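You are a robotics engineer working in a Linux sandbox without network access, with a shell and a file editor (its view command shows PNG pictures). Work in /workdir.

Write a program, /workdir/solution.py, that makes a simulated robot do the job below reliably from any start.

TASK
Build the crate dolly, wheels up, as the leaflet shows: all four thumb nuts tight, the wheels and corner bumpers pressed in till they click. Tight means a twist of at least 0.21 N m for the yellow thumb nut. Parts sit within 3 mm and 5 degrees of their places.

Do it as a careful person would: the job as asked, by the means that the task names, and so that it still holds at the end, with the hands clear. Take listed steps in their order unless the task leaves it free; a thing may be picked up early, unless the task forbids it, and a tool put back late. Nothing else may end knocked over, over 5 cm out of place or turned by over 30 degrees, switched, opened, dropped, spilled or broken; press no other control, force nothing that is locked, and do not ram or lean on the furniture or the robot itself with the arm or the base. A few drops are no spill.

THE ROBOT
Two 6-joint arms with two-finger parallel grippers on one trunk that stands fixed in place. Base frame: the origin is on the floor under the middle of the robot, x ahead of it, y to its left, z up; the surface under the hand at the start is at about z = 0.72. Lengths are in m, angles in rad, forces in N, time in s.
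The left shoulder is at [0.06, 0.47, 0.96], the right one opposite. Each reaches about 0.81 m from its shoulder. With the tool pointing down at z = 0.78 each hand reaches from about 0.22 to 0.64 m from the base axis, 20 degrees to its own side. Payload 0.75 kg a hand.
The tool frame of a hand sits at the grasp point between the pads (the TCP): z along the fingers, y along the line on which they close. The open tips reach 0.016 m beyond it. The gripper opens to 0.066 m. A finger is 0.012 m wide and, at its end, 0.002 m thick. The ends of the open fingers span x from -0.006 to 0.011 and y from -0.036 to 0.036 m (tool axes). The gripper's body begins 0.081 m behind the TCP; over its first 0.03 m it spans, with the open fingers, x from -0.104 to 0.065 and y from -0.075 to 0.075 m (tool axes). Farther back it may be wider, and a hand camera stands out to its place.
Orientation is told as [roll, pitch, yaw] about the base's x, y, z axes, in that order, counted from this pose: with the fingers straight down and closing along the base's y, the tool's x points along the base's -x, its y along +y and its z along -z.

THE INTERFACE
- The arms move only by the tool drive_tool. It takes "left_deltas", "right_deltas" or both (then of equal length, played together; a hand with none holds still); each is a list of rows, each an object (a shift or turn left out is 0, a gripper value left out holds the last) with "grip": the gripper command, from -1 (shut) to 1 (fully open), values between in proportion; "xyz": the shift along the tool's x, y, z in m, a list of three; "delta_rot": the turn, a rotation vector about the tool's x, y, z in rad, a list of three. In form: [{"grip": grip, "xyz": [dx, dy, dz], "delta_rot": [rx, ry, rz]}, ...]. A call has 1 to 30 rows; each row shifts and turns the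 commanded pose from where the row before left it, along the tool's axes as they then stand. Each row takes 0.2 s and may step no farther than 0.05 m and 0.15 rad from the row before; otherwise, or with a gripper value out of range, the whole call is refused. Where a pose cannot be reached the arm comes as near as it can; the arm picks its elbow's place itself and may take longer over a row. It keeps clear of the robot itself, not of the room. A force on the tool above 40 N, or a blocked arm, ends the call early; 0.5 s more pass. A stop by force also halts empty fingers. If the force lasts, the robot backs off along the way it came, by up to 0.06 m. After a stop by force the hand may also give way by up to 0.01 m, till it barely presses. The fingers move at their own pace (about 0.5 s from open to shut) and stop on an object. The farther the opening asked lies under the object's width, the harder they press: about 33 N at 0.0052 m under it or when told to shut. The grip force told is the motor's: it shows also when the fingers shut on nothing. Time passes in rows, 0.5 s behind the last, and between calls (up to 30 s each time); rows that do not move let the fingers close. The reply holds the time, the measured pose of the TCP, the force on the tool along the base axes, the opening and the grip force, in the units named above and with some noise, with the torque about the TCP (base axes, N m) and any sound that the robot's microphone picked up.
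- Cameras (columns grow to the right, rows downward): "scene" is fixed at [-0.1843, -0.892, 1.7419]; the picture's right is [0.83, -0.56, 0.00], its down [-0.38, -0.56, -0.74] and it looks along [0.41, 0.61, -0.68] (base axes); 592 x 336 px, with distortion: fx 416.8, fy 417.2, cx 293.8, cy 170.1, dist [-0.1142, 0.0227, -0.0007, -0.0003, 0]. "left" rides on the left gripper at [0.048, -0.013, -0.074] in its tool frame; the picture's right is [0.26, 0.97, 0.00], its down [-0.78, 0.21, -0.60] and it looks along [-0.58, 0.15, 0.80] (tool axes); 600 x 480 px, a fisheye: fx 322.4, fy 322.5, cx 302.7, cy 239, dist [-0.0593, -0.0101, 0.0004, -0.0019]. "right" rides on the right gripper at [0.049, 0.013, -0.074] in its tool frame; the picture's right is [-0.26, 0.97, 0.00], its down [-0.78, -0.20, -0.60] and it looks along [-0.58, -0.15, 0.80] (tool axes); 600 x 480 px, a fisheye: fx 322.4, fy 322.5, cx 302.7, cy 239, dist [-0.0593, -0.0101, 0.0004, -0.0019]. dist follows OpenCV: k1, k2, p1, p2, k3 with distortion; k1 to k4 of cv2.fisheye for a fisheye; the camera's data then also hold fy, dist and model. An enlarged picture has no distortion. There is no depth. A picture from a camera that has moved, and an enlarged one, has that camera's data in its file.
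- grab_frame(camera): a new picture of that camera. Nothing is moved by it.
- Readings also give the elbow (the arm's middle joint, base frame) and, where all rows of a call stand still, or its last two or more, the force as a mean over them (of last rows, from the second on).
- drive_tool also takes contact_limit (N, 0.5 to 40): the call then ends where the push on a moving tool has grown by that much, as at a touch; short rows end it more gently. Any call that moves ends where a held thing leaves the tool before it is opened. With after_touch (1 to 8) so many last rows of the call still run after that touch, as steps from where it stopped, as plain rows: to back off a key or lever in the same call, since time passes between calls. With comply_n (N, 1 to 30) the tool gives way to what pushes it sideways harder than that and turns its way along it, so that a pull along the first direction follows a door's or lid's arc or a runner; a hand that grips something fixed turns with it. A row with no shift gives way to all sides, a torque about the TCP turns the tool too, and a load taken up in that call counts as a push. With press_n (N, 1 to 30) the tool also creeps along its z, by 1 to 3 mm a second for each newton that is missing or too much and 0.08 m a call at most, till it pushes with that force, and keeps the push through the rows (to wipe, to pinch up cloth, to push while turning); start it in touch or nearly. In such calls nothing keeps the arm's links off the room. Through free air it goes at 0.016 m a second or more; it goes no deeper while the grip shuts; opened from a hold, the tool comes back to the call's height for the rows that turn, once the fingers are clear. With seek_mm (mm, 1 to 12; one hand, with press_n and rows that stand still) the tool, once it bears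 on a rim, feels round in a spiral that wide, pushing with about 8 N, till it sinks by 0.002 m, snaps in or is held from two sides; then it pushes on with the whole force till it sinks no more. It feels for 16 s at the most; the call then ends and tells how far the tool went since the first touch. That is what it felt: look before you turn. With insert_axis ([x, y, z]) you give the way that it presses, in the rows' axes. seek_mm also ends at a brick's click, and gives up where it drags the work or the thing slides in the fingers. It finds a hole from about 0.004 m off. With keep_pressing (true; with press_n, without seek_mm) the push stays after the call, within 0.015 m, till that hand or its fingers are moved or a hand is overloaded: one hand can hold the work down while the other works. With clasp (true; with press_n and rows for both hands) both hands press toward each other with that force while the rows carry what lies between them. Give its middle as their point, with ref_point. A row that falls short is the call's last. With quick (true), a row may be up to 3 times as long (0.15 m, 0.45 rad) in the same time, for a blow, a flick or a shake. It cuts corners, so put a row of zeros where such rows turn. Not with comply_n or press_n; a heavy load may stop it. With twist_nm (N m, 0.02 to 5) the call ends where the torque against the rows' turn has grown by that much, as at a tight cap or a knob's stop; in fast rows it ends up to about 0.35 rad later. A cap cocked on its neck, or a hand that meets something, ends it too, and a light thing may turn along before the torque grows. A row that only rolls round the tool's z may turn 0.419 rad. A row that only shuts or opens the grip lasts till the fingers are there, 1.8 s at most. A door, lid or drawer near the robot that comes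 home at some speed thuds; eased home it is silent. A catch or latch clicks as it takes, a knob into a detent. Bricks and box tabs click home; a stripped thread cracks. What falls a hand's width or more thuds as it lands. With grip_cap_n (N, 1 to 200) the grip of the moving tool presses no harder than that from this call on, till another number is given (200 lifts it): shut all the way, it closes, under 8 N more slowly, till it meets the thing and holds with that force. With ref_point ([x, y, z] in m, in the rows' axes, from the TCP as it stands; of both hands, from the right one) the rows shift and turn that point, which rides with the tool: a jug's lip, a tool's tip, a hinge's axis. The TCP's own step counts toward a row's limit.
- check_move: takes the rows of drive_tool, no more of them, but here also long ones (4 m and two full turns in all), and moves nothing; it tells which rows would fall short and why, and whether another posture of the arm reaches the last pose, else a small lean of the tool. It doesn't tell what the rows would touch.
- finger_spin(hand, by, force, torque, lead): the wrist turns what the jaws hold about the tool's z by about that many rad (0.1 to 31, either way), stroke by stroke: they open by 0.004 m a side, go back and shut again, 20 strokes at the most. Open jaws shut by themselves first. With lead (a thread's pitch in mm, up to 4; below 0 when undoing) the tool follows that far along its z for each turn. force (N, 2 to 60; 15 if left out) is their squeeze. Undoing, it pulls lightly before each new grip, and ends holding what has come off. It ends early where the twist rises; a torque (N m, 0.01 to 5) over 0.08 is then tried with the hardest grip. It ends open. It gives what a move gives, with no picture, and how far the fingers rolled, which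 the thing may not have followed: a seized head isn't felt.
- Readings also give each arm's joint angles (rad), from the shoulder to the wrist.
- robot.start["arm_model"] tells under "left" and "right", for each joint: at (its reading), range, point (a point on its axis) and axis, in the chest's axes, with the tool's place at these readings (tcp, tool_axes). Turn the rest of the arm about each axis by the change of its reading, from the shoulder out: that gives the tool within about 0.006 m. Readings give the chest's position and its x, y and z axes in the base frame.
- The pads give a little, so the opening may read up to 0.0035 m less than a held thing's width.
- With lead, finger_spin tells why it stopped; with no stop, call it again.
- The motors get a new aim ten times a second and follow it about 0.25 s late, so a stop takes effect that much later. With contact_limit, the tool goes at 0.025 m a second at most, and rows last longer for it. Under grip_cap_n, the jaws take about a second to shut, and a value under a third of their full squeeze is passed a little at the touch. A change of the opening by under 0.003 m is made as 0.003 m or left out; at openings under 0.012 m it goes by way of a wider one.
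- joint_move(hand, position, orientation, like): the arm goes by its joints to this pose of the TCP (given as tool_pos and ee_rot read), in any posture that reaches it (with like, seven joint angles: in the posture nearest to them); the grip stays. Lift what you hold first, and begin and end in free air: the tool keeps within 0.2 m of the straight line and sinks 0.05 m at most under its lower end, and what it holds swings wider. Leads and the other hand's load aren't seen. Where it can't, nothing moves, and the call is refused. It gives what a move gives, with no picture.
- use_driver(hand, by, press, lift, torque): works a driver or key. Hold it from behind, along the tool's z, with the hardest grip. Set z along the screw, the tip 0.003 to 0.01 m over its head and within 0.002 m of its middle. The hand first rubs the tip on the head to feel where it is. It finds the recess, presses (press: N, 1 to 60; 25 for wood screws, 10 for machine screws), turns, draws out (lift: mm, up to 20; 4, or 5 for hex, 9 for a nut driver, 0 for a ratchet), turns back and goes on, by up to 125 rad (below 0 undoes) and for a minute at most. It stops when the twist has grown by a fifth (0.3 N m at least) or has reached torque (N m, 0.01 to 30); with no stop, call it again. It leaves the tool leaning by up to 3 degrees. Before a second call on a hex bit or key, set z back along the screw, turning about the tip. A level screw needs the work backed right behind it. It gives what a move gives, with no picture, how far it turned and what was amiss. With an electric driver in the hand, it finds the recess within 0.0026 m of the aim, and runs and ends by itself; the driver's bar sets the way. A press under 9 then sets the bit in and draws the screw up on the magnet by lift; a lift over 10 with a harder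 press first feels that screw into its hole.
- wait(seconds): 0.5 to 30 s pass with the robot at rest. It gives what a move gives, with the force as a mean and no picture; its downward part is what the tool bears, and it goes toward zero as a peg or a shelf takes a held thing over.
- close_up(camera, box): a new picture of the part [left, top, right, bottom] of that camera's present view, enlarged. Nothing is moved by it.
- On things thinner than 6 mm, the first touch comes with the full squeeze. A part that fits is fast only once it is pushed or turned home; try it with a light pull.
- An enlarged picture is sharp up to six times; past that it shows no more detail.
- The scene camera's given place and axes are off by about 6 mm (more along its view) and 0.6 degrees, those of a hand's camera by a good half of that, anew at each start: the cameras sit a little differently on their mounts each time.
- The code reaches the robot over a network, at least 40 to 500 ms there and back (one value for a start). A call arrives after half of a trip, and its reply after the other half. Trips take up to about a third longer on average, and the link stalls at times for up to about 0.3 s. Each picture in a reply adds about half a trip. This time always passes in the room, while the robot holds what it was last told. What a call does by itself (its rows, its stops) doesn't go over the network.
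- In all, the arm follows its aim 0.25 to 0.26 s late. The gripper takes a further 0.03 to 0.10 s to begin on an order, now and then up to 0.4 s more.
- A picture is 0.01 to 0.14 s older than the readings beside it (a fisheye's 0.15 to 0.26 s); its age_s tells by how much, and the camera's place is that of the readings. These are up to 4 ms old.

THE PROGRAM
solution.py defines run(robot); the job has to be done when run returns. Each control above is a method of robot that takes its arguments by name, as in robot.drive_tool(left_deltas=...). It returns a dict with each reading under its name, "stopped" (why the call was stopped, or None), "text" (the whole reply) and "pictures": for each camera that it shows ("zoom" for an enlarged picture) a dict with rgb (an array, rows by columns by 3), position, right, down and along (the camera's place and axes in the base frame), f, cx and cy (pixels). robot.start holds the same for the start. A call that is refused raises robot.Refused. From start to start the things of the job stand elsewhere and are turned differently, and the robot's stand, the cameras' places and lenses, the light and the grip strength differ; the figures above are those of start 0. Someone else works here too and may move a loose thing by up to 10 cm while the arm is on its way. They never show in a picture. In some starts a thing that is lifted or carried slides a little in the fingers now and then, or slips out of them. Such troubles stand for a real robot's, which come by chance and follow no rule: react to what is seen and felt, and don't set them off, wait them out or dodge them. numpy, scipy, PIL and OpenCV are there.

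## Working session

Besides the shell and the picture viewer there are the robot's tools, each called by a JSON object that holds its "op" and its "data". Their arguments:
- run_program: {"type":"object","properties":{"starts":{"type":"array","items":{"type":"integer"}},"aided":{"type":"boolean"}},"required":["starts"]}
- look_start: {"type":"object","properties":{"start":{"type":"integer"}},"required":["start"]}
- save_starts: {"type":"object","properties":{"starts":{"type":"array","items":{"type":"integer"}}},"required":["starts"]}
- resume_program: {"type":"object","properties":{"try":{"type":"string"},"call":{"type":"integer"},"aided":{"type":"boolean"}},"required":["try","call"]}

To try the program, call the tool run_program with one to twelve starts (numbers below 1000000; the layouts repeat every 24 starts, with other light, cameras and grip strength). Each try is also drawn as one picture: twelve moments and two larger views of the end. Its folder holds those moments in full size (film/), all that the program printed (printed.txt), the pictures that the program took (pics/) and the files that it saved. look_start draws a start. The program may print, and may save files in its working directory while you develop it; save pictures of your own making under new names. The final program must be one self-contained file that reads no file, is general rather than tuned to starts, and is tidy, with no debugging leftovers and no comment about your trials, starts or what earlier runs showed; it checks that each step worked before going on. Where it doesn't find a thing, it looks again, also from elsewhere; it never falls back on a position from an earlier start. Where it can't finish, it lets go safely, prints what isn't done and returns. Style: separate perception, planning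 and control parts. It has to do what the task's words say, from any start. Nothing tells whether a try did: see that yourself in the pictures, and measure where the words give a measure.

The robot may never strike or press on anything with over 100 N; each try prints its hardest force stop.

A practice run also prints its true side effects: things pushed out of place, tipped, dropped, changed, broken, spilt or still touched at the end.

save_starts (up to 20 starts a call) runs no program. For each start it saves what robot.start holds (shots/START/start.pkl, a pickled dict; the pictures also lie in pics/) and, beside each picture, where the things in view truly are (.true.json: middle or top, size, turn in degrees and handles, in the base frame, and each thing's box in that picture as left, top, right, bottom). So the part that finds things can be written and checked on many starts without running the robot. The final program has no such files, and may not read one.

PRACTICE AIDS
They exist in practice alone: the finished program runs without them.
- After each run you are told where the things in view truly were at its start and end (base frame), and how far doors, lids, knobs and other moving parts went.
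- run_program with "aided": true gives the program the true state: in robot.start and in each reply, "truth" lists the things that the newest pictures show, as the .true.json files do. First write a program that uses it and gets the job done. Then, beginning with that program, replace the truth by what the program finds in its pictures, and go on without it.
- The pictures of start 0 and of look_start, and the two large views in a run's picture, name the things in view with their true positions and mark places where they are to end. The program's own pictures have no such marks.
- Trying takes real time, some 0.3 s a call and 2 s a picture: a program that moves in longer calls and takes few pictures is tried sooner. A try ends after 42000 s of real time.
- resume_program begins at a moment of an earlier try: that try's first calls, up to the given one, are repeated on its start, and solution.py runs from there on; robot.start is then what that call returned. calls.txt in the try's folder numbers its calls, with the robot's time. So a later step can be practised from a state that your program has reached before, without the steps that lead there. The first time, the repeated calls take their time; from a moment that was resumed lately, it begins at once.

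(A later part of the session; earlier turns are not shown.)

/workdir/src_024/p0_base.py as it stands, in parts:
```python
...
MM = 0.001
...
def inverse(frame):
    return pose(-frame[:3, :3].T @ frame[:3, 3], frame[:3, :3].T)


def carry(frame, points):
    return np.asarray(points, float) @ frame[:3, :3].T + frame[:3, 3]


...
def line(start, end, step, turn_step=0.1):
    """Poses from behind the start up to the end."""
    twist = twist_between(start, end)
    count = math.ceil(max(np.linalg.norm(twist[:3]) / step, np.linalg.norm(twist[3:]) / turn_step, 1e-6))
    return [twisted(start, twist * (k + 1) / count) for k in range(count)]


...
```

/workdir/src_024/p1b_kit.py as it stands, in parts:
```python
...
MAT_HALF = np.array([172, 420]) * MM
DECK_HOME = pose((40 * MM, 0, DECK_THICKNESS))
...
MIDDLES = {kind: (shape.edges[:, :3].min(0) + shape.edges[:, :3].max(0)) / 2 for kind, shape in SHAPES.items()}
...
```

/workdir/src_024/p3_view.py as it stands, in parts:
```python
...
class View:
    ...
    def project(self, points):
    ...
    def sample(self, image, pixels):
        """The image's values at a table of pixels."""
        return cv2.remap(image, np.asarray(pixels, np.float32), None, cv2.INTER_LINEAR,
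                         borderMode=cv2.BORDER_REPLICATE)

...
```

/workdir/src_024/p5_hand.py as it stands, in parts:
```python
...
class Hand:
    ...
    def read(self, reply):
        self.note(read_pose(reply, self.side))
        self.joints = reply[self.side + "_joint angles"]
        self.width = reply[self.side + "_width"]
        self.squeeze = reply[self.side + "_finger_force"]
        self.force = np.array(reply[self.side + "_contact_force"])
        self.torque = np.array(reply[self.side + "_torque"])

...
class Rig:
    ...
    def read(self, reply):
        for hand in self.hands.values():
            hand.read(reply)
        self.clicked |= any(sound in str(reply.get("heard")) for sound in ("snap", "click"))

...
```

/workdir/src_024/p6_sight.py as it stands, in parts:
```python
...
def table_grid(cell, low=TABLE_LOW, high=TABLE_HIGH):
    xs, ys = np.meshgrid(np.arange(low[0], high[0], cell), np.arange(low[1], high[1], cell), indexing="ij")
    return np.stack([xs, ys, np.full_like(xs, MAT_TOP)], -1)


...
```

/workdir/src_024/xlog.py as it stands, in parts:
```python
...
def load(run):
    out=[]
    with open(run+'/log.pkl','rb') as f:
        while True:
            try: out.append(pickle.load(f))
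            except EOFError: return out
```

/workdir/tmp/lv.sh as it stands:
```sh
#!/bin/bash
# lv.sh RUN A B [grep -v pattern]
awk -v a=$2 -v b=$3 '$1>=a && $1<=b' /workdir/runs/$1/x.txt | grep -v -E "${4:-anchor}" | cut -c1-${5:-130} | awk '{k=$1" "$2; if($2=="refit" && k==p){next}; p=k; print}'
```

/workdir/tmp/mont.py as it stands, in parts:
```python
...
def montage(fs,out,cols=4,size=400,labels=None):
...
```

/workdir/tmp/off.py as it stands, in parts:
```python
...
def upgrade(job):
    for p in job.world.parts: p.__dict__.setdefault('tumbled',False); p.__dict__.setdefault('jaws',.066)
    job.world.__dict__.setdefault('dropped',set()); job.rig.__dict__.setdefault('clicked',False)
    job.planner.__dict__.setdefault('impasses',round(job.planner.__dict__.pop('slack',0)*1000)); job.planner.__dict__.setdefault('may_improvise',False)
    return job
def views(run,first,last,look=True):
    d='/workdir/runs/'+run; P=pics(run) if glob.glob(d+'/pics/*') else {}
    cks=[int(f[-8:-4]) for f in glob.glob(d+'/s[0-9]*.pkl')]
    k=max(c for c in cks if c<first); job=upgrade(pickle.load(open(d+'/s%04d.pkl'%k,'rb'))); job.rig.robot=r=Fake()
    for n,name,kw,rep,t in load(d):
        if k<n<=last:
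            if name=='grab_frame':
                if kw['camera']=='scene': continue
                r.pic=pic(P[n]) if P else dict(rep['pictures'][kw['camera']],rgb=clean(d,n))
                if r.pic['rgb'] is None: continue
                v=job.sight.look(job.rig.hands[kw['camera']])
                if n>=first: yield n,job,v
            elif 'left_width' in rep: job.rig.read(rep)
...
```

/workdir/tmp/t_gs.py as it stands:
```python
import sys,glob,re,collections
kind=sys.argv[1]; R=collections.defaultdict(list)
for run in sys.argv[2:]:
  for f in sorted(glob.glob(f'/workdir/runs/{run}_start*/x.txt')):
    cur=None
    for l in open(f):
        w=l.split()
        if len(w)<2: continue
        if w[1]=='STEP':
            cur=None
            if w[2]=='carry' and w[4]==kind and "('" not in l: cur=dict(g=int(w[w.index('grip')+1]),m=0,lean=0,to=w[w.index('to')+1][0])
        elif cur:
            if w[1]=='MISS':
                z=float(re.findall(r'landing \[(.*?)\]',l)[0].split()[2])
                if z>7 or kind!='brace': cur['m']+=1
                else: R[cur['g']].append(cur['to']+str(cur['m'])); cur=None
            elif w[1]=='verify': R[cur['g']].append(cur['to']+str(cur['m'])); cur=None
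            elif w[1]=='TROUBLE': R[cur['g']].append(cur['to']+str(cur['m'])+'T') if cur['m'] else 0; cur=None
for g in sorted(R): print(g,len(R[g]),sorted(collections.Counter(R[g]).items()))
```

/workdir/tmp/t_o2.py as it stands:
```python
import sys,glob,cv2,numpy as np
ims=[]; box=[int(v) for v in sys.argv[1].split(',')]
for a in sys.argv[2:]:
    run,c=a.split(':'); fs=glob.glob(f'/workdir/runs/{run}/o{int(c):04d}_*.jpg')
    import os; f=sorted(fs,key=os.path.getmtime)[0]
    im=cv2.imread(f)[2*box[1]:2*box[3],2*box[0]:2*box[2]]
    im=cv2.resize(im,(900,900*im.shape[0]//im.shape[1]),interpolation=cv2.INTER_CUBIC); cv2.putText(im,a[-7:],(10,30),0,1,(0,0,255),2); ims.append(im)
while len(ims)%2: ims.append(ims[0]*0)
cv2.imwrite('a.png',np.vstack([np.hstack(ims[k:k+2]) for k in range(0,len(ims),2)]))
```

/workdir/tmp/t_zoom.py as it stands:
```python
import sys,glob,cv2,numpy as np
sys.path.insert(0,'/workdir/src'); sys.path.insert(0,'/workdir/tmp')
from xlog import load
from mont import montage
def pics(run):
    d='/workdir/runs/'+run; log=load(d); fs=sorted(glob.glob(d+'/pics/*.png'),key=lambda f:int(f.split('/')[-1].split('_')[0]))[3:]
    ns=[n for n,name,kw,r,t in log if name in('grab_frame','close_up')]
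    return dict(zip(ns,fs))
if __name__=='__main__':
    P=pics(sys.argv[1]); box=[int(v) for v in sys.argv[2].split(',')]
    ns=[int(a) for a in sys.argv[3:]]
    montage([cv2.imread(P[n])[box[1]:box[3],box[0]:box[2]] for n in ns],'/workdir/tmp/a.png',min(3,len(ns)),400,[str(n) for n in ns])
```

```bash
cd /workdir/runs; for d in 02[0-4]_*; do python3 - "$d" <<'E'
import sys,re
d=sys.argv[1]
try: L=open(d+'/x.txt').read().split('\n')
except: sys.exit()
step=None;k=0;out=[];g=0
for i,l in enumerate(L):
    if ' STEP ' in l: step=l
    if '  gripped' in l: g+=1
    if 'TROUBLE' in l and ('left the' in l or 'no longer' in l or 'slid' in l):
        out.append('   grip#%d %s | %s'%(g,re.sub(r'\[.*?\]|array','',step)[:70],l[:62]))
    if 'SWUNG' in l and 'nut' not in step and 'fork' not in step: out.append('   grip#%d %s %s'%(g,step.split()[4],l[:70]))
if out: print(d,'grips',g); print('\n'.join(out[:5]))
E
done
```

```text
020_start12 grips 16
   grip#4 153 STEP carry right fork  grip 0 cost 0.9 to far right | 166 TROUBLE stopped in row 15 (right hand): the held thing lef
   grip#16 740 STEP fasten right nut near right cost 0.0 | 847 TROUBLE stopped in row 2 (right hand): the held thing left
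020_start13 grips 21
   grip#11 695 STEP fasten right nut near right cost 0.0 | 796 TROUBLE stopped in row 2 (right hand): the held thing left
020_start15 grips 21
   grip#12 781 STEP fasten left nut near left cost 1.0 | 797 TROUBLE stopped in row 2 (left hand): the held thing left 
020_start16 grips 12
   grip#10 479 STEP fasten left nut far left cost 0.6 | 576 TROUBLE stopped in row 2 (left hand): the held thing left 
   grip#12 775 STEP fasten right nut near right cost 1.0 | 796 TROUBLE stopped in row 2 (right hand): the held thing left
   grip#12 796 STEP fasten right nut near right cost 2.0 | 813 TROUBLE stopped in row 2 (right hand): the held thing left
   grip#12 813 STEP fasten left nut near right cost 1.2 | 834 TROUBLE stopped in row 2 (left hand): the held thing left 
   grip#12 834 STEP fasten left nut near right cost 1.8 | 852 TROUBLE stopped in row 2 (left hand): the held thing left 
020_start19 grips 7
   grip#7 259 STEP carry left fork  grip 2 cost 3.1 to near left | 263 TROUBLE the fork is no longer there
020_start22 grips 11
   grip#7 207 STEP carry right fork  grip 0 cost 0.8 to far right | 218 TROUBLE stopped in row 5 (right hand): the held thing left
   grip#11 332 STEP fasten right nut far right cost 0.0 | 420 TROUBLE stopped in row 2 (right hand): the held thing left
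   grip#11 420 STEP fasten right nut far right cost 1.4 | 435 TROUBLE stopped in row 2 (right hand): the held thing left
   grip#11 435 STEP fasten right nut far right cost 2.6 | 450 TROUBLE stopped in row 2 (right hand): the held thing left
   grip#11 450 STEP fasten right nut far right cost 3.5 | 467 TROUBLE stopped in row 2 (right hand): the held thing left
020_start23 grips 11
   grip#4 126 STEP carry right fork  grip 8 cost 2.9 to ('mat', ()) | 130 TROUBLE the fork is no longer there
   grip#11 451 STEP fasten left nut near left cost 0.0 | 547 TROUBLE stopped in row 2 (left hand): the held thing left 
   grip#11 547 STEP fasten left nut near left cost 1.0 | 566 TROUBLE stopped in row 2 (left hand): the held thing left 
   grip#11 566 STEP fasten left nut near left cost 2.0 | 585 TROUBLE stopped in row 2 (left hand): the held thing left 
   grip#11 585 STEP fasten left nut near left cost 3.0 | 605 TROUBLE stopped in row 2 (left hand): the held thing left 
021_start50 grips 18
   grip#10 622 STEP fasten right nut far right cost 0.0 | 750 TROUBLE stopped in row 4 (right hand): the held thing left
021_start52 grips 16
   grip#5 152 STEP carry right fork  grip 2 cost 1.9 to far right | 203 TROUBLE the fork has slid too far in the hand
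021_start53 grips 24
   grip#6 263 STEP carry left fork  grip 1 cost 2.0 to near left | 267 TROUBLE the fork is no longer there
021_start55 grips 11
   grip#5 181 STEP carry left brace  grip 7 cost 1.9 to far | 185 TROUBLE the brace is no longer there
021_start56 grips 20
   grip#5 199 STEP carry right fork  grip 0 cost 3.0 to near right | 203 TROUBLE the fork is no longer there
021_start57 grips 2
   grip#2 64 STEP carry right brace  grip 9 cost 4.7 to far | 82 TROUBLE stopped in row 2 (right hand): the held thing left 
021_start58 grips 10
   grip#5 185 STEP carry left fork  grip 2 cost 2.0 to far left | 202 TROUBLE stopped in row 4 (left hand): the held thing left 
022_start61 grips 6
   grip#1 36 STEP carry right brace  grip 2 cost 1.3 to far | 50 TROUBLE stopped in row 4 (right hand): the held thing left 
022_start62 grips 21
   grip#17 bumper 1044   SWUNG [  2.7  -2.    1.   14.8 271.9  -1.9]
   grip#17 1030 STEP carry right bumper  grip 8 cost 1.4 to far right | 1045 TROUBLE the bumper has slid too far in the hand
   grip#19 bumper 1140   SWUNG [  4.3   1.7  -0.  -16.5 293.6  -0.3]
022_start63 grips 20
   grip#20 bumper 1172   SWUNG [  -1.4    0.6    2.6   -2.9 -242.7    0.3]
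022_start64 grips 21
   grip#12 661 STEP fasten right nut near right cost 0.0 | 786 TROUBLE stopped in row 4 (right hand): the held thing left
   grip#13 942 STEP carry right wheel  grip 0 cost 0.0 to far right | 946 TROUBLE the wheel is no longer there
022_start65 grips 19
   grip#15 bumper 955   SWUNG [  -0.2    0.3    0.2    0.7 -220.1    0.1]
   grip#15 941 STEP carry left bumper  grip 0 cost 0.0 to far left | 956 TROUBLE the bumper has slid too far in the hand
022_start66 grips 21
   grip#18 bumper 1056   SWUNG [  3.1  -1.8   0.8  15.1 306.1  -0.4]
   grip#18 1038 STEP carry right bumper  grip 8 cost 1.7 to far right | 1057 TROUBLE the bumper has slid too far in the hand
022_start67 grips 20
   grip#6 239 STEP carry left fork  grip 3 cost 2.4 to far left | 243 TROUBLE the fork is no longer there
   grip#16 bumper 1206   SWUNG [  -8.3    0.5    0.4   -2.9 -521.6    1.5]
   grip#16 1170 STEP carry right bumper  grip 1 cost 0.2 to far right | 1207 TROUBLE the bumper has slid too far in the hand
   grip#17 bumper 1230   SWUNG [  -3.1   -0.7    4.3   -0.6 -150.5   -0.6]
022_start68 grips 4
   grip#2 90 STEP carry left fork  grip 1 cost 2.0 to far left | 93 TROUBLE the fork is no longer there
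022_start69 grips 23
   grip#20 bumper 1079   SWUNG [  -2.2   -0.3    1.    -0.5 -246.7    0.1]
   grip#20 1064 STEP carry right bumper  grip 0 cost 0.0 to far right | 1080 TROUBLE the bumper has slid too far in the hand
   grip#23 bumper 1215   SWUNG [  2.7  -1.3   5.6  12.8 280.4   0.5]
022_start70 grips 18
   grip#5 150 STEP carry right brace  grip 2 cost 1.3 to far | 164 TROUBLE stopped in row 9 (right hand): the held thing left
   grip#10 290 STEP carry left fork  grip 0 cost 3.0 to near left | 303 TROUBLE stopped in row 14 (left hand): the held thing left
022_start71 grips 22
   grip#22 bumper 1266   SWUNG [  -2.6   -0.7    2.5    3.6 -159.    -1.1]
023_start72 grips 26
   grip#16 bumper 1042   SWUNG [  2.7  -0.9  -2.6  -0.9 185.   -4.4]
   grip#17 bumper 1092   SWUNG [  4.2   0.8  -5.1   4.7 191.2   6.1]
   grip#17 1078 STEP carry right bumper  grip 1 cost 0.1 to far right | 1093 TROUBLE the bumper has slid too far in the hand 
   grip#18 bumper 1116   SWUNG [  3.6   0.8  -3.5  -1.2 234.7   5.4]
   grip#18 bumper 1135   SWUNG [  1.5  -0.2  -1.6   1.3 156.2  -1.5]
023_start73 grips 27
   grip#17 bumper 1297   SWUNG [  3.5   0.8  -3.9   0.6 211.4   3. ]
   grip#18 bumper 1355   SWUNG [  3.8  -0.8  -4.   -1.7 252.7  -5.9]
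   grip#18 1337 STEP carry left bumper  grip 0 cost 0.0 to far left | 1356 TROUBLE the bumper has slid too far in the hand 
   grip#19 bumper 1383   SWUNG [  4.4   0.9  -5.6  -0.1 222.6   4.8]
   grip#19 1364 STEP carry right bumper  grip 1 cost 0.1 to far right | 1384 TROUBLE the bumper has slid too far in the hand 
023_start74 grips 25
   grip#12 880 STEP carry right wheel  grip 0 cost 3.8 to near right | 884 TROUBLE the wheel is no longer there 
   grip#15 bumper 987   SWUNG [  3.1   0.7  -3.2   1.8 211.1   1.7]
   grip#15 957 STEP carry right bumper  grip 0 cost 0.0 to far right | 1006 TROUBLE the bumper has slid too far in the hand 
   grip#16 bumper 1028   SWUNG [  6.1  -0.7  -6.6   7.6 365.4  -2.5]
   grip#17 bumper 1058   SWUNG [  3.7   0.7  -4.6   4.5 201.    5.8]
023_start75 grips 23
   grip#7 287 STEP carry left fork  grip 0 cost 3.0 to near left | 291 TROUBLE the fork is no longer there 
   grip#17 bumper 1134   SWUNG [   -3.9     0.1   -11.9     3.7 -1012.      0.2]
   grip#17 1110 STEP carry right bumper  grip 8 cost 1.6 to far right | 1135 TROUBLE the bumper has slid too far in the hand 
   grip#19 bumper 1242   SWUNG [  0.5  -0.2  -6.2   2.5 515.8  -5.9]
   grip#19 1186 STEP carry right bumper  grip 3 cost 3.6 to far right | 1243 TROUBLE the bumper has slid too far in the hand 
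023_start76 grips 27
   grip#5 163 STEP carry right fork  grip 0 cost 2.3 to near right | 174 TROUBLE stopped in row 7 (right hand): the held thing left
   grip#16 bumper 1009   SWUNG [  2.9   0.7  -2.9   1.6 247.7   5.4]
   grip#16 987 STEP carry right bumper  grip 0 cost 0.0 to far right | 1010 TROUBLE the bumper has slid too far in the hand 
   grip#17 bumper 1041   SWUNG [  3.1  -0.7  -3.1  -1.4 216.8  -4.3]
   grip#17 bumper 1057   SWUNG [  3.4   0.2  -5.8 -10.3 750.2   4.2]
023_start77 grips 28
   grip#18 bumper 1300   SWUNG [  -6.5   -0.3   -5.4    0.8 -814.3   -1.3]
   grip#18 1273 STEP carry left bumper  grip 7 cost 0.5 to far left | 1301 TROUBLE the bumper has slid too far in the hand 
   grip#19 bumper 1359   SWUNG [ -0.    0.1  -0.8   3.  165.3  -0.8]
   grip#20 1376 STEP carry left bumper  grip 6 cost 6.6 to far left | 1407 TROUBLE the bumper has slid too far in the hand 
   grip#20 1415 STEP carry left bumper  grip 21 cost 7.4 to far left | 1419 TROUBLE the bumper is no longer there 
023_start78 grips 26
   grip#8 303 STEP fasten right nut far right cost 0.0 | 411 TROUBLE stopped in row 4 (right hand): the held thing left
   grip#17 bumper 1086   SWUNG [  5.7   0.8  -6.1   0.  320.1   4.7]
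   grip#17 1072 STEP carry right bumper  grip 0 cost 0.0 to far right | 1087 TROUBLE the bumper has slid too far in the hand 
   grip#18 1094 STEP carry right bumper  grip 1 cost 0.2 to far right | 1112 TROUBLE the bumper has slid too far in the hand 
   grip#19 bumper 1162   SWUNG [   -4.7    -0.1   -12.2     6.3 -1086.6    -2.3]
023_start79 grips 30
   grip#24 1111 STEP carry left wheel  grip 0 cost 0.7 to far left | 1125 TROUBLE stopped in row 5 (left hand): the held thing left
   grip#30 bumper 1326   SWUNG [  3.6  -0.7  -3.9   3.7 235.2  -1.2]
   grip#30 1300 STEP carry left bumper  grip 0 cost 0.0 to far left | 1327 TROUBLE the bumper has slid too far in the hand 
023_start80 grips 31
   grip#5 135 STEP carry right fork  grip 0 cost 1.3 to ('mat', ()) | 149 TROUBLE stopped in row 25 (right hand): the held thing lef
   grip#8 226 STEP carry right fork  grip 0 cost 0.6 to far right | 238 TROUBLE stopped in row 5 (right hand): the held thing left
   grip#23 bumper 1281   SWUNG [  5.7   0.4  -6.4  -3.9 344.3   2.7]
   grip#23 1264 STEP carry right bumper  grip 0 cost 0.0 to far right | 1282 TROUBLE the bumper has slid too far in the hand 
   grip#24 bumper 1326   SWUNG [  3.8   0.6  -5.2   2.2 173.1   2.2]
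023_start81 grips 26
   grip#15 bumper 1005   SWUNG [  4.1  -0.6  -4.3  -1.7 254.4  -6.5]
   grip#15 988 STEP carry left bumper  grip 0 cost 0.0 to far left | 1014 TROUBLE the bumper has slid too far in the hand 
   grip#16 bumper 1036   SWUNG [  3.5  -0.5  -4.1  -3.3 166.6  -2.1]
   grip#16 1021 STEP carry left bumper  grip 1 cost 0.2 to far left | 1037 TROUBLE the bumper has slid too far in the hand 
   grip#17 bumper 1062   SWUNG [  5.6   0.4  -6.1  -0.8 336.2   4.4]
023_start82 grips 27
   grip#18 1092 STEP carry right bumper  grip 1 cost 0.1 to far right | 1107 TROUBLE the bumper has slid too far in the hand 
   grip#20 bumper 1178   SWUNG [  5.6   0.   -4.2  -4.7 493.5  -3.5]
   grip#20 1155 STEP carry left bumper  grip 7 cost 0.4 to far left | 1179 TROUBLE the bumper has slid too far in the hand 
   grip#21 bumper 1200   SWUNG [  3.1  -0.4  -4.3   4.  153.3  -1.4]
   grip#21 bumper 1219   SWUNG [  3.6  -0.1  -3.1   2.2 216.   -1.6]
023_start83 grips 29
   grip#7 247 STEP fasten right nut near right cost 0.0 | 364 TROUBLE stopped in row 2 (right hand): the held thing left
   grip#15 bumper 1034   SWUNG [  5.8  -0.6  -6.7   1.5 358.   -3.1]
   grip#15 1016 STEP carry left bumper  grip 0 cost 0.0 to far left | 1035 TROUBLE the bumper has slid too far in the hand 
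   grip#16 bumper 1063   SWUNG [  5.4   1.4  -6.  -11.2 371.8   1. ]
   grip#16 1042 STEP carry right bumper  grip 0 cost 0.0 to far right | 1064 TROUBLE the bumper has slid too far in the hand 
024_start88 grips 14
   grip#2 71 STEP carry right brace  grip 7 cost 3.4 to ('deck', ()) | 82 TROUBLE stopped in row 5 (right hand): the held thing left 
024_start91 grips 19
   grip#5 228 STEP carry right fork  grip 0 cost 2.0 to near right | 233 TROUBLE the fork is no longer there 
024_start93 grips 11
   grip#2 67 STEP carry left wheel  grip 19 cost 2.5 to ('mat', ()) | 79 TROUBLE stopped in row 10 (left hand): the held thing left 
   grip#5 121 STEP carry left fork  grip 0 cost 1.1 to ('mat', ()) | 133 TROUBLE stopped in row 7 (left hand): the held thing left 
024_start94 grips 21
   grip#7 281 STEP carry right fork  grip 0 cost 2.4 to near right | 284 TROUBLE the fork is no longer there 
024_start95 grips 21
   grip#19 1151 STEP Shift(station=(0.04, 0.0), pitch=8) | 1182 TROUBLE stopped in row 15 (right hand): the held thing le
```

```bash
cd /workdir/tmp; cat > t_a.py <<'E'
from off import *
# extents of parts in mat frame from first checkpoints of the runs
import collections
ext=collections.defaultdict(list)
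for d in sorted(glob.glob('/workdir/runs/02[34]_*')):
    f=sorted(glob.glob(d+'/s[0-9]*.pkl'))[0]
    job=upgrade(pickle.load(open(f,'rb')))
    for p in job.world.parts: ext[p.kind].append(carry(p.local,MIDDLES[p.kind])[:2]*1000)
for k,v in ext.items(): print(k,np.min(v,0),np.max(v,0))
print(MAT_HALF,DECK_HOME[:3,3])
# ortho view of right side, start 90
ims=[]
for n,job,v in views('024_start90',55,63):
    g=table_grid(2*MM,(-.3,-.95),(.4,-.25)); g[...,2]=-0.006
    pts=carry(job.world.mat,g)
    im=v.sample(v.rgb,v.project(pts))[:,:,::-1].copy()
    for y in (-.42,-.5,-.6,-.7,-.8): 
        c=int((y+.95)/.002); cv2.line(im,(c,0),(c,350),(0,255,0),1); cv2.putText(im,str(y),(c-20,340),0,.4,(0,0,255))
    ims.append(im); print(n,(inverse(job.world.mat)@v.frame)[:3,3])
montage(ims,'a.png',3,500)
E
python3 t_a.py
```

```text
brace [-135.7 -173.3] [-133.6  172.9]
nut [-200.1 -454.6] [184.5 506.7]
wheel [-190.2 -335.8] [207.  503.3]
bumper [-190.1 -456.3] [204.5 505.4]
fork [-161.4 -276.6] [158.5 514.7]
[0.2 0.4] [0. 0. 0.]
55 [-0.1 -0.2  0.2]
57 [-0.3 -0.1  0.2]
59 [-0.3 -0.3  0.2]
61 [-0.3 -0.5  0.2]
63 [-0.  -0.5  0.2]
```

View /workdir/tmp/a.png

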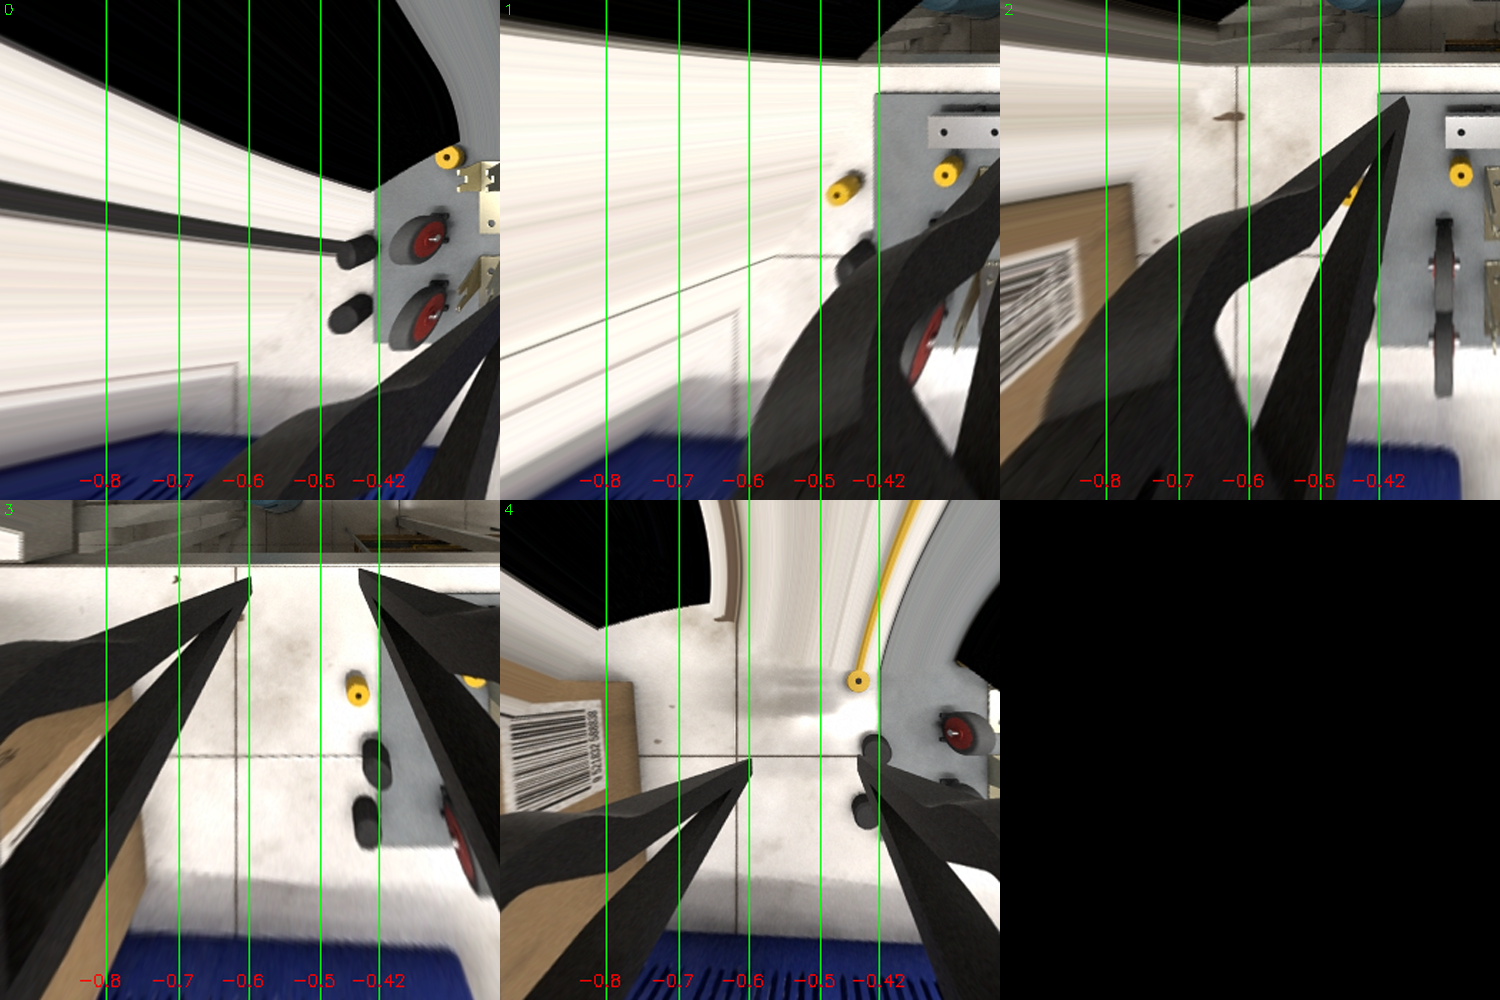

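```bash
cd /workdir/tmp; bash lv.sh 024_start85 1228 1251 'anchor' 170; echo; bash lv.sh 024_start86 1306 1332 'anchor' 170
```

```text
1230   at grip [-0.1 -0.7  1.2 -1.  -1.2  3.3]
1231   gripped 30.90 31.00
1233 go right 9 [ 382.1 -313.6  805.6] lean 13 q [ 4.4  4.4 18.8  0.2 10.7 -0.5] miss [-0.3 -1.8  1.3  0.7 -4.8  4.2]
1234   refit bumper 0.67 67 [-0.8 -0.5 -0.5  0.2  6.5 -0.9]
1236   refit bumper 0.75 66 [-0.1 -0.1  0.5 -5.3 10.3 -0.1]
1242   lined up [-0.6 -0.2 -0.2  0.5  0.6 -0.2]
1243   lower 7.30 lag 6.05 [ 3.4  0.  18.1]
1245   SEEK 7.39 [ 2.3 -0.4] [ 6.7  2.7 -5.9]
1246   refit bumper 0.71 69 [ 0.2  0.  -0.2 -1.   5.9  0.5]
1246   down [ 1.  14.6  7.9] [ 6.7  2.7 -5.9]
1246   MISS 0 offset [0. 0. 0.] drift [-0. -0. -0.] landing [ 1.  -0.2 14.6]
1248   refit bumper 0.79 68 [-0.  -0.  -0.  -6.  11.1  0.4]
1250 TROUBLE something is in the way of the hand 
1250 CHECKPOINT t=1855 cpu=128
1251 go right 5 [ 313.7 -288.6  790. ] lean 10 q [ 6.3  3.4 21.2 -0.1  8.9 -1.2] miss [ 0.3 -1.  -0.5  2.6 -2.1 -5.5]

1309   at grip [ 1.3  0.7  1.   2.3 -3.  -0.6]
1310   gripped 32.10 28.20
1312 go right 28 [ 481.6 -166.8  813.8] lean 45 q [  3.7  10.    9.8   6.5  15.9 -20.7] miss [ 1.2  2.6  4.2 17.7 -5.3 -3.2]
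1315   refit bumper 0.79 61 [  0.1   0.2   1.1   3.2 -11.8  -2.5]
1317   refit bumper 0.63 65 [ 0.2 -0.1  0.   3.8 -0.4 -0.9]
1319   lined up [0.  0.  0.5 5.8 0.8 1.1]
1320   lower 7.30 lag 4.72 [-14.8  -6.1   8.7]
1321 STOP ['stopped in row 3 (right hand): it sank and bears again, or is held from two sides; the commanded pose is now the measured one']
1322   SEEK -2.14 [-0.9  1.6] [16.3  7.1 -7.5]
1323   lower 2.15 lag 2.97 [6.1 1.1 4.4]
1324   lower -3.00 lag 8.00 [ 0.  -1.2  8. ]
1326   SEEK 3.72 [-8.4 14.3] [15.6  7.3 -6.7]
1327   refit bumper 0.30 59 [ -0.3   0.6   0.4 -37.2 -24.4  -1.3]
1327   down [  2.6   3.6 101.6] [15.6  7.3 -6.7]
1327   MISS 0 offset [0. 0. 0.] drift [-0. -0. -0.] landing [-0.3 -2.6  3.6]
1329   refit bumper 0.66 58 [ -0.   -0.3   0.4 -19.1  -3.5   2.9]
1331 TROUBLE something is in the way of the hand 
1331 CHECKPOINT t=2130 cpu=142
```

```bash
cd /workdir/tmp; bash lv.sh 024_start87 992 1012 'xxx' 150; bash lv.sh 024_start87 1054 1112 'anchor' 150
```

```text
992 go right 11 [ 523.3 -190.4  807.8] lean 2 q [  5.5   8.6  10.7  -0.1  12.7 -20.7] miss [ 1.  -1.2 -0.9  1.2 -3.7 -3.6]
993   anchor deck 0.49 620 [ -0.3  -1.3   0.3   2.8 -10.5  -0.6] 
993   anchor mat 0.91 64 [ 0.7 -0.8  0.4 -1.6 -2.1  0.8] 
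993   refit bumper 0.77 69 [-0.4  0.4  0.4  2.3  6.6  0.1]
995   anchor deck 0.40 631 [-0.9 -0.  -1.4  2.1  3.6 -3.7] 
995   refit bumper 0.66 70 [  0.1  -0.    0.2  -3.9 -11.6   1.4]
998   lined up [-0.5  0.1  0.7 -1.8  2.2  0.4]
999   lower 7.30 lag 5.06 [-4.1 -2.7  9.7]
1000 STOP ['stopped in row 3 (right hand): it sank and bears again, or is held from two sides; the commanded pose is now the measured one']
1001   SEEK -4.47 [3.3 1.1] [-9.4 -5.6 -0.9]
1002   lower 2.15 lag 0.09 [-11.8  -6.1   2.4]
1003   lower -3.00 lag 4.95 [ 1.7  0.5 11.5]
1004   anchor deck FAILED 0.34 649
1004   anchor deck FAILED 0.34 653
1004 TROUBLE the deck is not where it was 
1004 CHECKPOINT t=1643 cpu=111
1007 go right 21 [ 305.  -500.   955.7] lean 0 q [-1.1 -3.  22.5 -0.3 12.2 -1.3] miss [ 0.9  0.7  1.4 -0.2 -9.  -5. ]
1008 go left 15 [473.5 168.1 928.6] lean 0 q [-6.5  5.8 11.7  0.5 14.1 -3.2] miss [ 0.5 -3.7  2.4  0.7  4.9 -1.3]
1009   anchor mat 0.84 147 [-0.4  1.2 -0.9  3.3  3.4  1. ] 
1009   regain 0.58 863 [-1.7 -1.5  1.7  0.6 17.2  8. ]
1009   anchor deck 0.59 864 [-0.   0.1 -0.  -0.3 -0.3 -0.5] 
1009 CHECKPOINT t=1658 cpu=112
1010 go left 15 [305.  500.  955.7] lean 0 q [ 1.1 -2.9 22.5  0.5 12.1  1.1] miss [ 2.5 -1.9  4.8 -2.3 -9.7 -2.7]
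1011 go right 10 [ 401.5 -362.5  791.5] lean 0 q [ 3.2  3.6 20.8 -0.3  7.1 -2.2] miss [-1.1 -0.2 -0.9  0.   6.3  4.3]
1012   anchor mat 0.69 303 [-1.1  0.4  0.7 -1.3  2.3 -0. ] 
1012   refit bumper 0.90 71 [  0.    0.1   0.1   7.6 -14.7   0.8]
1054 CHECKPOINT t=1731 cpu=118
1054 STEP carry left bumper [-119.9  470.1   -6.5] grip 7 cost 0.3 to far left
1056 go right 16 [ 305.  -500.   955.7] lean 0 q [-1.1 -3.  22.6 -0.3 12.1 -1.2] miss [ 0.7 -0.4  1.2 -0.7 -2.7 -2.9]
1057 go left 9 [382.4 489.9 784.6] lean 12 q [ 0.4  4.2 20.5  0.7  9.1  0.4] miss [ 4.2 -2.8  5.  -0.2 -8.6 -2.1]
1060   refit bumper 0.98 68 [-0.1 -0.  -0.1  0.4 -0.2  2.1]
1062   refit bumper 0.96 78 [ 0.  -0.1  0.5 -0.1  0.3 -0.7]
1065   at grip [ 0.  -0.  -0.5 -2.7  0.4  2.3]
1066   gripped 31.00 30.90
1069 go left 21 [530.1 177.4 808.9] lean 10 q [-6.3  8.4 11.2  2.3 11.5 19.4] miss [ 0.7 -2.6  1.1 -2.7  1.1 -5.6]
1070   refit bumper 0.67 59 [ -0.2  -0.2   0.5  13.6 -11.7   4.9]
1072   refit bumper 0.87 62 [-0.2 -0.2 -0.2  2.  11.4  3.9]
1075   lined up [-0.4 -0.3 -0.3 -3.   5.  -0.8]
1076   lower 7.30 lag 4.50 [-5.3  1.8 10. ]
1078   SEEK 4.34 [-1.5 -1.5] [-2.4  2.  -3.5]
1079   refit bumper 0.80 59 [ 0.  -0.   0.2 -0.3 12.8  3.1]
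1079   down [ 2.3 12.  11. ] [-2.4  2.  -3.5]
1079   MISS 0 offset [0. 0. 0.] drift [-0. -0. -0.] landing [-1.5 -1.7 12. ]
1081   refit bumper 0.81 56 [ 0.  -0.   0.   1.3  1.4  2.3]
1085   lined up [-0.3  0.2 -0.2  3.  -1.3 -4.5]
1086   lower 7.30 lag 4.10 [-4.6  4.   7.7]
1088   SEEK 4.90 [1.4 0.5] [-3.6  3.8 -1.5]
1089   refit bumper 0.89 57 [-0.1  0.   0.  -6.  20.5  1.3]
1089   down [ 1.3 12.7  9.9] [-3.6  3.8 -1.5]
1089   MISS 1 offset [-0.5  0.5  0. ] drift [-0.6 -0.7  0. ] landing [ 1.3 -0.1 12.7]
1091   refit bumper 0.84 56 [-0.   0.   0.  -1.5  5.6  1.1]
1095   lined up [0.  0.4 0.1 2.  3.9 0.6]
1096   lower 7.30 lag 4.53 [-10.8   9.4   5.7]
1098   SEEK 6.22 [ 3.1 -2.2] [-5.3  4.5 -0.8]
1099   refit bumper 0.83 61 [-0.  -0.   0.2 -9.3 20.9 -1.6]
1099   down [ 1.9 13.1 22.5] [-5.3  4.5 -0.8]
1099   MISS 2 offset [ 0.1 -1.   0. ] drift [ 0.1 -0.9  0. ] landing [ 1.2 -1.5 13.1]
1101   refit bumper 0.85 60 [-0.   0.1  0.  -1.3  6.4  0.4]
1107   lined up [-0.1  1.1 -1.1  1.8  2.3  0.6]
1108   lower 7.30 lag 4.72 [-2.9  0.7  8.9]
1110   SEEK 4.35 [0.7 1.6] [-3.1  2.9 -1.9]
1111   refit bumper 0.83 60 [ -0.   -0.1   0.2 -15.   23.6  -3. ]
1111   down [ 1.7 11.9 15. ] [-3.1  2.9 -1.9]
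1111   MISS 3 offset [0.7 1.  0. ] drift [ 0.5 -1.1  0. ] landing [ 1.6  0.5 11.9]
1111 TROUBLE the far left bumper does not go on 
1111 CHECKPOINT t=1870 cpu=125
1112 go left 23 [523.3 239.6 790.7] lean 17 q [-4.4 10.2  8.4 -0.4 15.8 -4.1] miss [-2.7 -1.3 -2.3 -0.7  5.9  3.5]
```

```bash
cd /workdir/tmp; bash lv.sh 024_start87 1112 1160 'anchor' 130 | head -40; cat t_sq.py; for k in brace fork nut wheel bumper; do echo $k; python3 t_gs.py $k 024 | tail -12; done
```

```text
1112 go left 23 [523.3 239.6 790.7] lean 17 q [-4.4 10.2  8.4 -0.4 15.8 -4.1] miss [-2.7 -1.3 -2.3 -0.7  5.9  3.5]
1114   refit bumper 0.87 57 [ 0.  -0.  -0.1  0.7 -9.8 -1.2]
1120   refit bumper 0.97 65 [ 0.2 -0.1 -0.2 -1.2  1.1 -0.6]
1120 CHECKPOINT t=1886 cpu=126
1120 STEP carry left bumper [ 20.6 220.1  -0.2] grip 0 cost 0.0 to far left
1122 go left 7 [521.3 239.  791.5] lean 0 q [-4.8  7.7 12.9  0.5 11.  -2. ] miss [ 1.3 -0.4 -1.3 -2.1 -4.3  2.7]
1123   refit bumper 0.97 73 [ 0.1  0.  -0.4 -0.8  0.8  3. ]
1125   refit bumper 0.92 82 [-0.  -0.1 -0.4 -0.8  0.2  0.1]
1129   at grip [ 0.8 -0.9  1.2 -0.7 -2.1  3.1]
1130   gripped 31.30 31.30
1132 go left 23 [536.3 177.  807.3] lean 2 q [-5.7  9.4  9.   0.3 13.5 21. ] miss [ 1.7  0.5  0.1  0.4 -2.2  4. ]
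1133   refit bumper 0.77 63 [ 0.1 -0.  -0.3 -8.1 13.4  2. ]
1135   refit bumper 0.72 63 [-0.   0.  -0.1  1.6  0.8  2.8]
1139   lined up [-0.  -0.4  0.4 -0.1  2.8  0.1]
1140   lower 7.30 lag 3.47 [-13.8   8.9   7.3]
1141   lower 2.15 lag 0.60 [ 1.1 -0.3  3.8]
1142   lower -3.00 lag 3.88 [-8.7  5.   9.1]
1143   refit bumper 0.85 69 [ 0.3  0.2  0.7 -1.9 -1.   0. ]
1143   down [0.6 0.8 4.7] [-8.7  5.   9.1]
1146   refit bumper 0.92 77 [-0.7  1.2  1.  -0.2  0.4  0.1]
1146   verify bumper far left [1.4 0.9 0.4]
1146 CHECKPOINT t=1923 cpu=129
1146 STEP fasten left bumper far left cost 0.0
1148 go left 23 [548.1 174.9 799.3] lean 3 q [-5.6  9.1  9.9  0.5 12.  -1.8] miss [-1.  -1.8 -2.8 -0.9  8.7 -1.1]
1149   refit bumper 0.95 66 [-0.4  0.4  0.8 -2.8  0.7  0.2]
1149   verify bumper far left [0.6 0.8 2.9]
1153   press 10 [ 5.  -1.7 11. ] [-0.2 -0.1  0. ] miss [-0.6 -0.3 -2.  10.8 -1.2 -3.5] 0
1154   press 17 [-1.9  1.7 13.6] [-0.3 -0.2  0. ] miss [-0.4 -0.9 -1.1 10.7 -1.3 -7.7] 1
1156 CHECKPOINT t=1940 cpu=130
1156 STEP Shift(station=(0.04, 0.0), pitch=8)
1157 go left 17 [305.  500.  955.7] lean 0 q [ 1.  -3.  22.4  0.5 12.2  1.1] miss [ 1.9  0.   1.2  2.2 -3.4 -0.7]
1159 go left 14 [319.4 184.3 816. ] lean 5 q [-8.9  3.5 19.8  1.5  7.8 -9.3] miss [ 0.  -0.1 -1.1 -0.3  0.2  1.1]
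import sys,glob,re
for f in sorted(glob.glob(f'/workdir/runs/{sys.argv[1]}_start*/x.txt')):
    out=[];on=False;last=None
    for l in open(f):
        w=l.split()
        if w[1]=='STEP':
            if out: print(f.split('/')[-2][-2:],' '.join(out))
            out=[];on=False;b='carry' in l and 'bumper' in l
        elif w[1]=='gripped' and b: on=True; out.append(f'{w[0]} w{w[2]} F{w[3]}|')
        elif on and w[1]=='refit' and w[2]=='bumper' and w[0]!=last: out.append(w[3]); last=w[0]
        elif on and w[1] in('lined','down','SWUNG','verify','SEEK'): out.append(w[1])
        elif on and w[1] in ('TROUBLE','CHECKPOINT'): on=False
brace
5 5 [('n0', 4), ('n1', 1)]
6 10 [('f0', 2), ('f1', 1), ('f4', 1), ('n0', 4), ('n1', 1), ('n2', 1)]
7 7 [('f0', 4), ('f1', 2), ('n0', 1)]
9 1 [('f0', 1)]
fork
0 28 [('f0', 13), ('f1', 1), ('f2', 1), ('n0', 11), ('n1', 1), ('n2', 1)]
1 6 [('f0', 3), ('n0', 3)]
2 3 [('f0', 2), ('n1', 1)]
3 2 [('f0', 2)]
7 2 [('n0', 1), ('n1', 1)]
8 1 [('n0', 1)]
nut
0 13 [('f0', 3), ('f1', 2), ('f2', 1), ('f4', 1), ('n0', 4), ('n2', 1), ('n3', 1)]
1 10 [('f0', 1), ('f2', 3), ('f4', 1), ('f5', 1), ('n0', 1), ('n1', 1), ('n2', 2)]
2 3 [('f2', 1), ('n0', 1), ('n1', 1)]
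3 1 [('f3', 1)]
4 1 [('f5', 1)]
7 6 [('f1', 2), ('n0', 1), ('n1', 2), ('n2', 1)]
9 1 [('n1', 1)]
10 1 [('n1', 1)]
wheel
0 9 [('f0', 5), ('n0', 4)]
10 7 [('f0', 7)]
11 11 [('f0', 5), ('n0', 6)]
12 5 [('n0', 5)]
28 3 [('n0', 3)]
31 1 [('f0', 1)]
bumper
0 16 [('f0', 11), ('f1', 1), ('n0', 2), ('n1', 2)]
1 4 [('f0', 1), ('n0', 3)]
2 1 [('n1', 1)]
3 2 [('n0', 2)]
4 1 [('n0', 1)]
6 1 [('n0', 1)]
7 10 [('f0', 3), ('f4T', 1), ('n0', 3), ('n1', 1), ('n1T', 1), ('n3', 1)]
8 3 [('f0', 2), ('n0', 1)]
15 1 [('n1T', 1)]
```

```bash
cd /workdir/tmp; python3 t_o2.py 150,90,490,400 024_start87:1004 024_start87:1072 024_start87:1079 024_start87:1081 024_start87:1089 024_start85:1236 024_start85:1246 024_start86:1327
```

```text
Traceback (most recent call last):
  File "/workdir/tmp/t_o2.py", line 5, in <module>
    import os; f=sorted(fs,key=os.path.getmtime)[0]
                 ~~~~~~~~~~~~~~~~~~~~~~~~~~~~~~~^^^
IndexError: list index out of range
```

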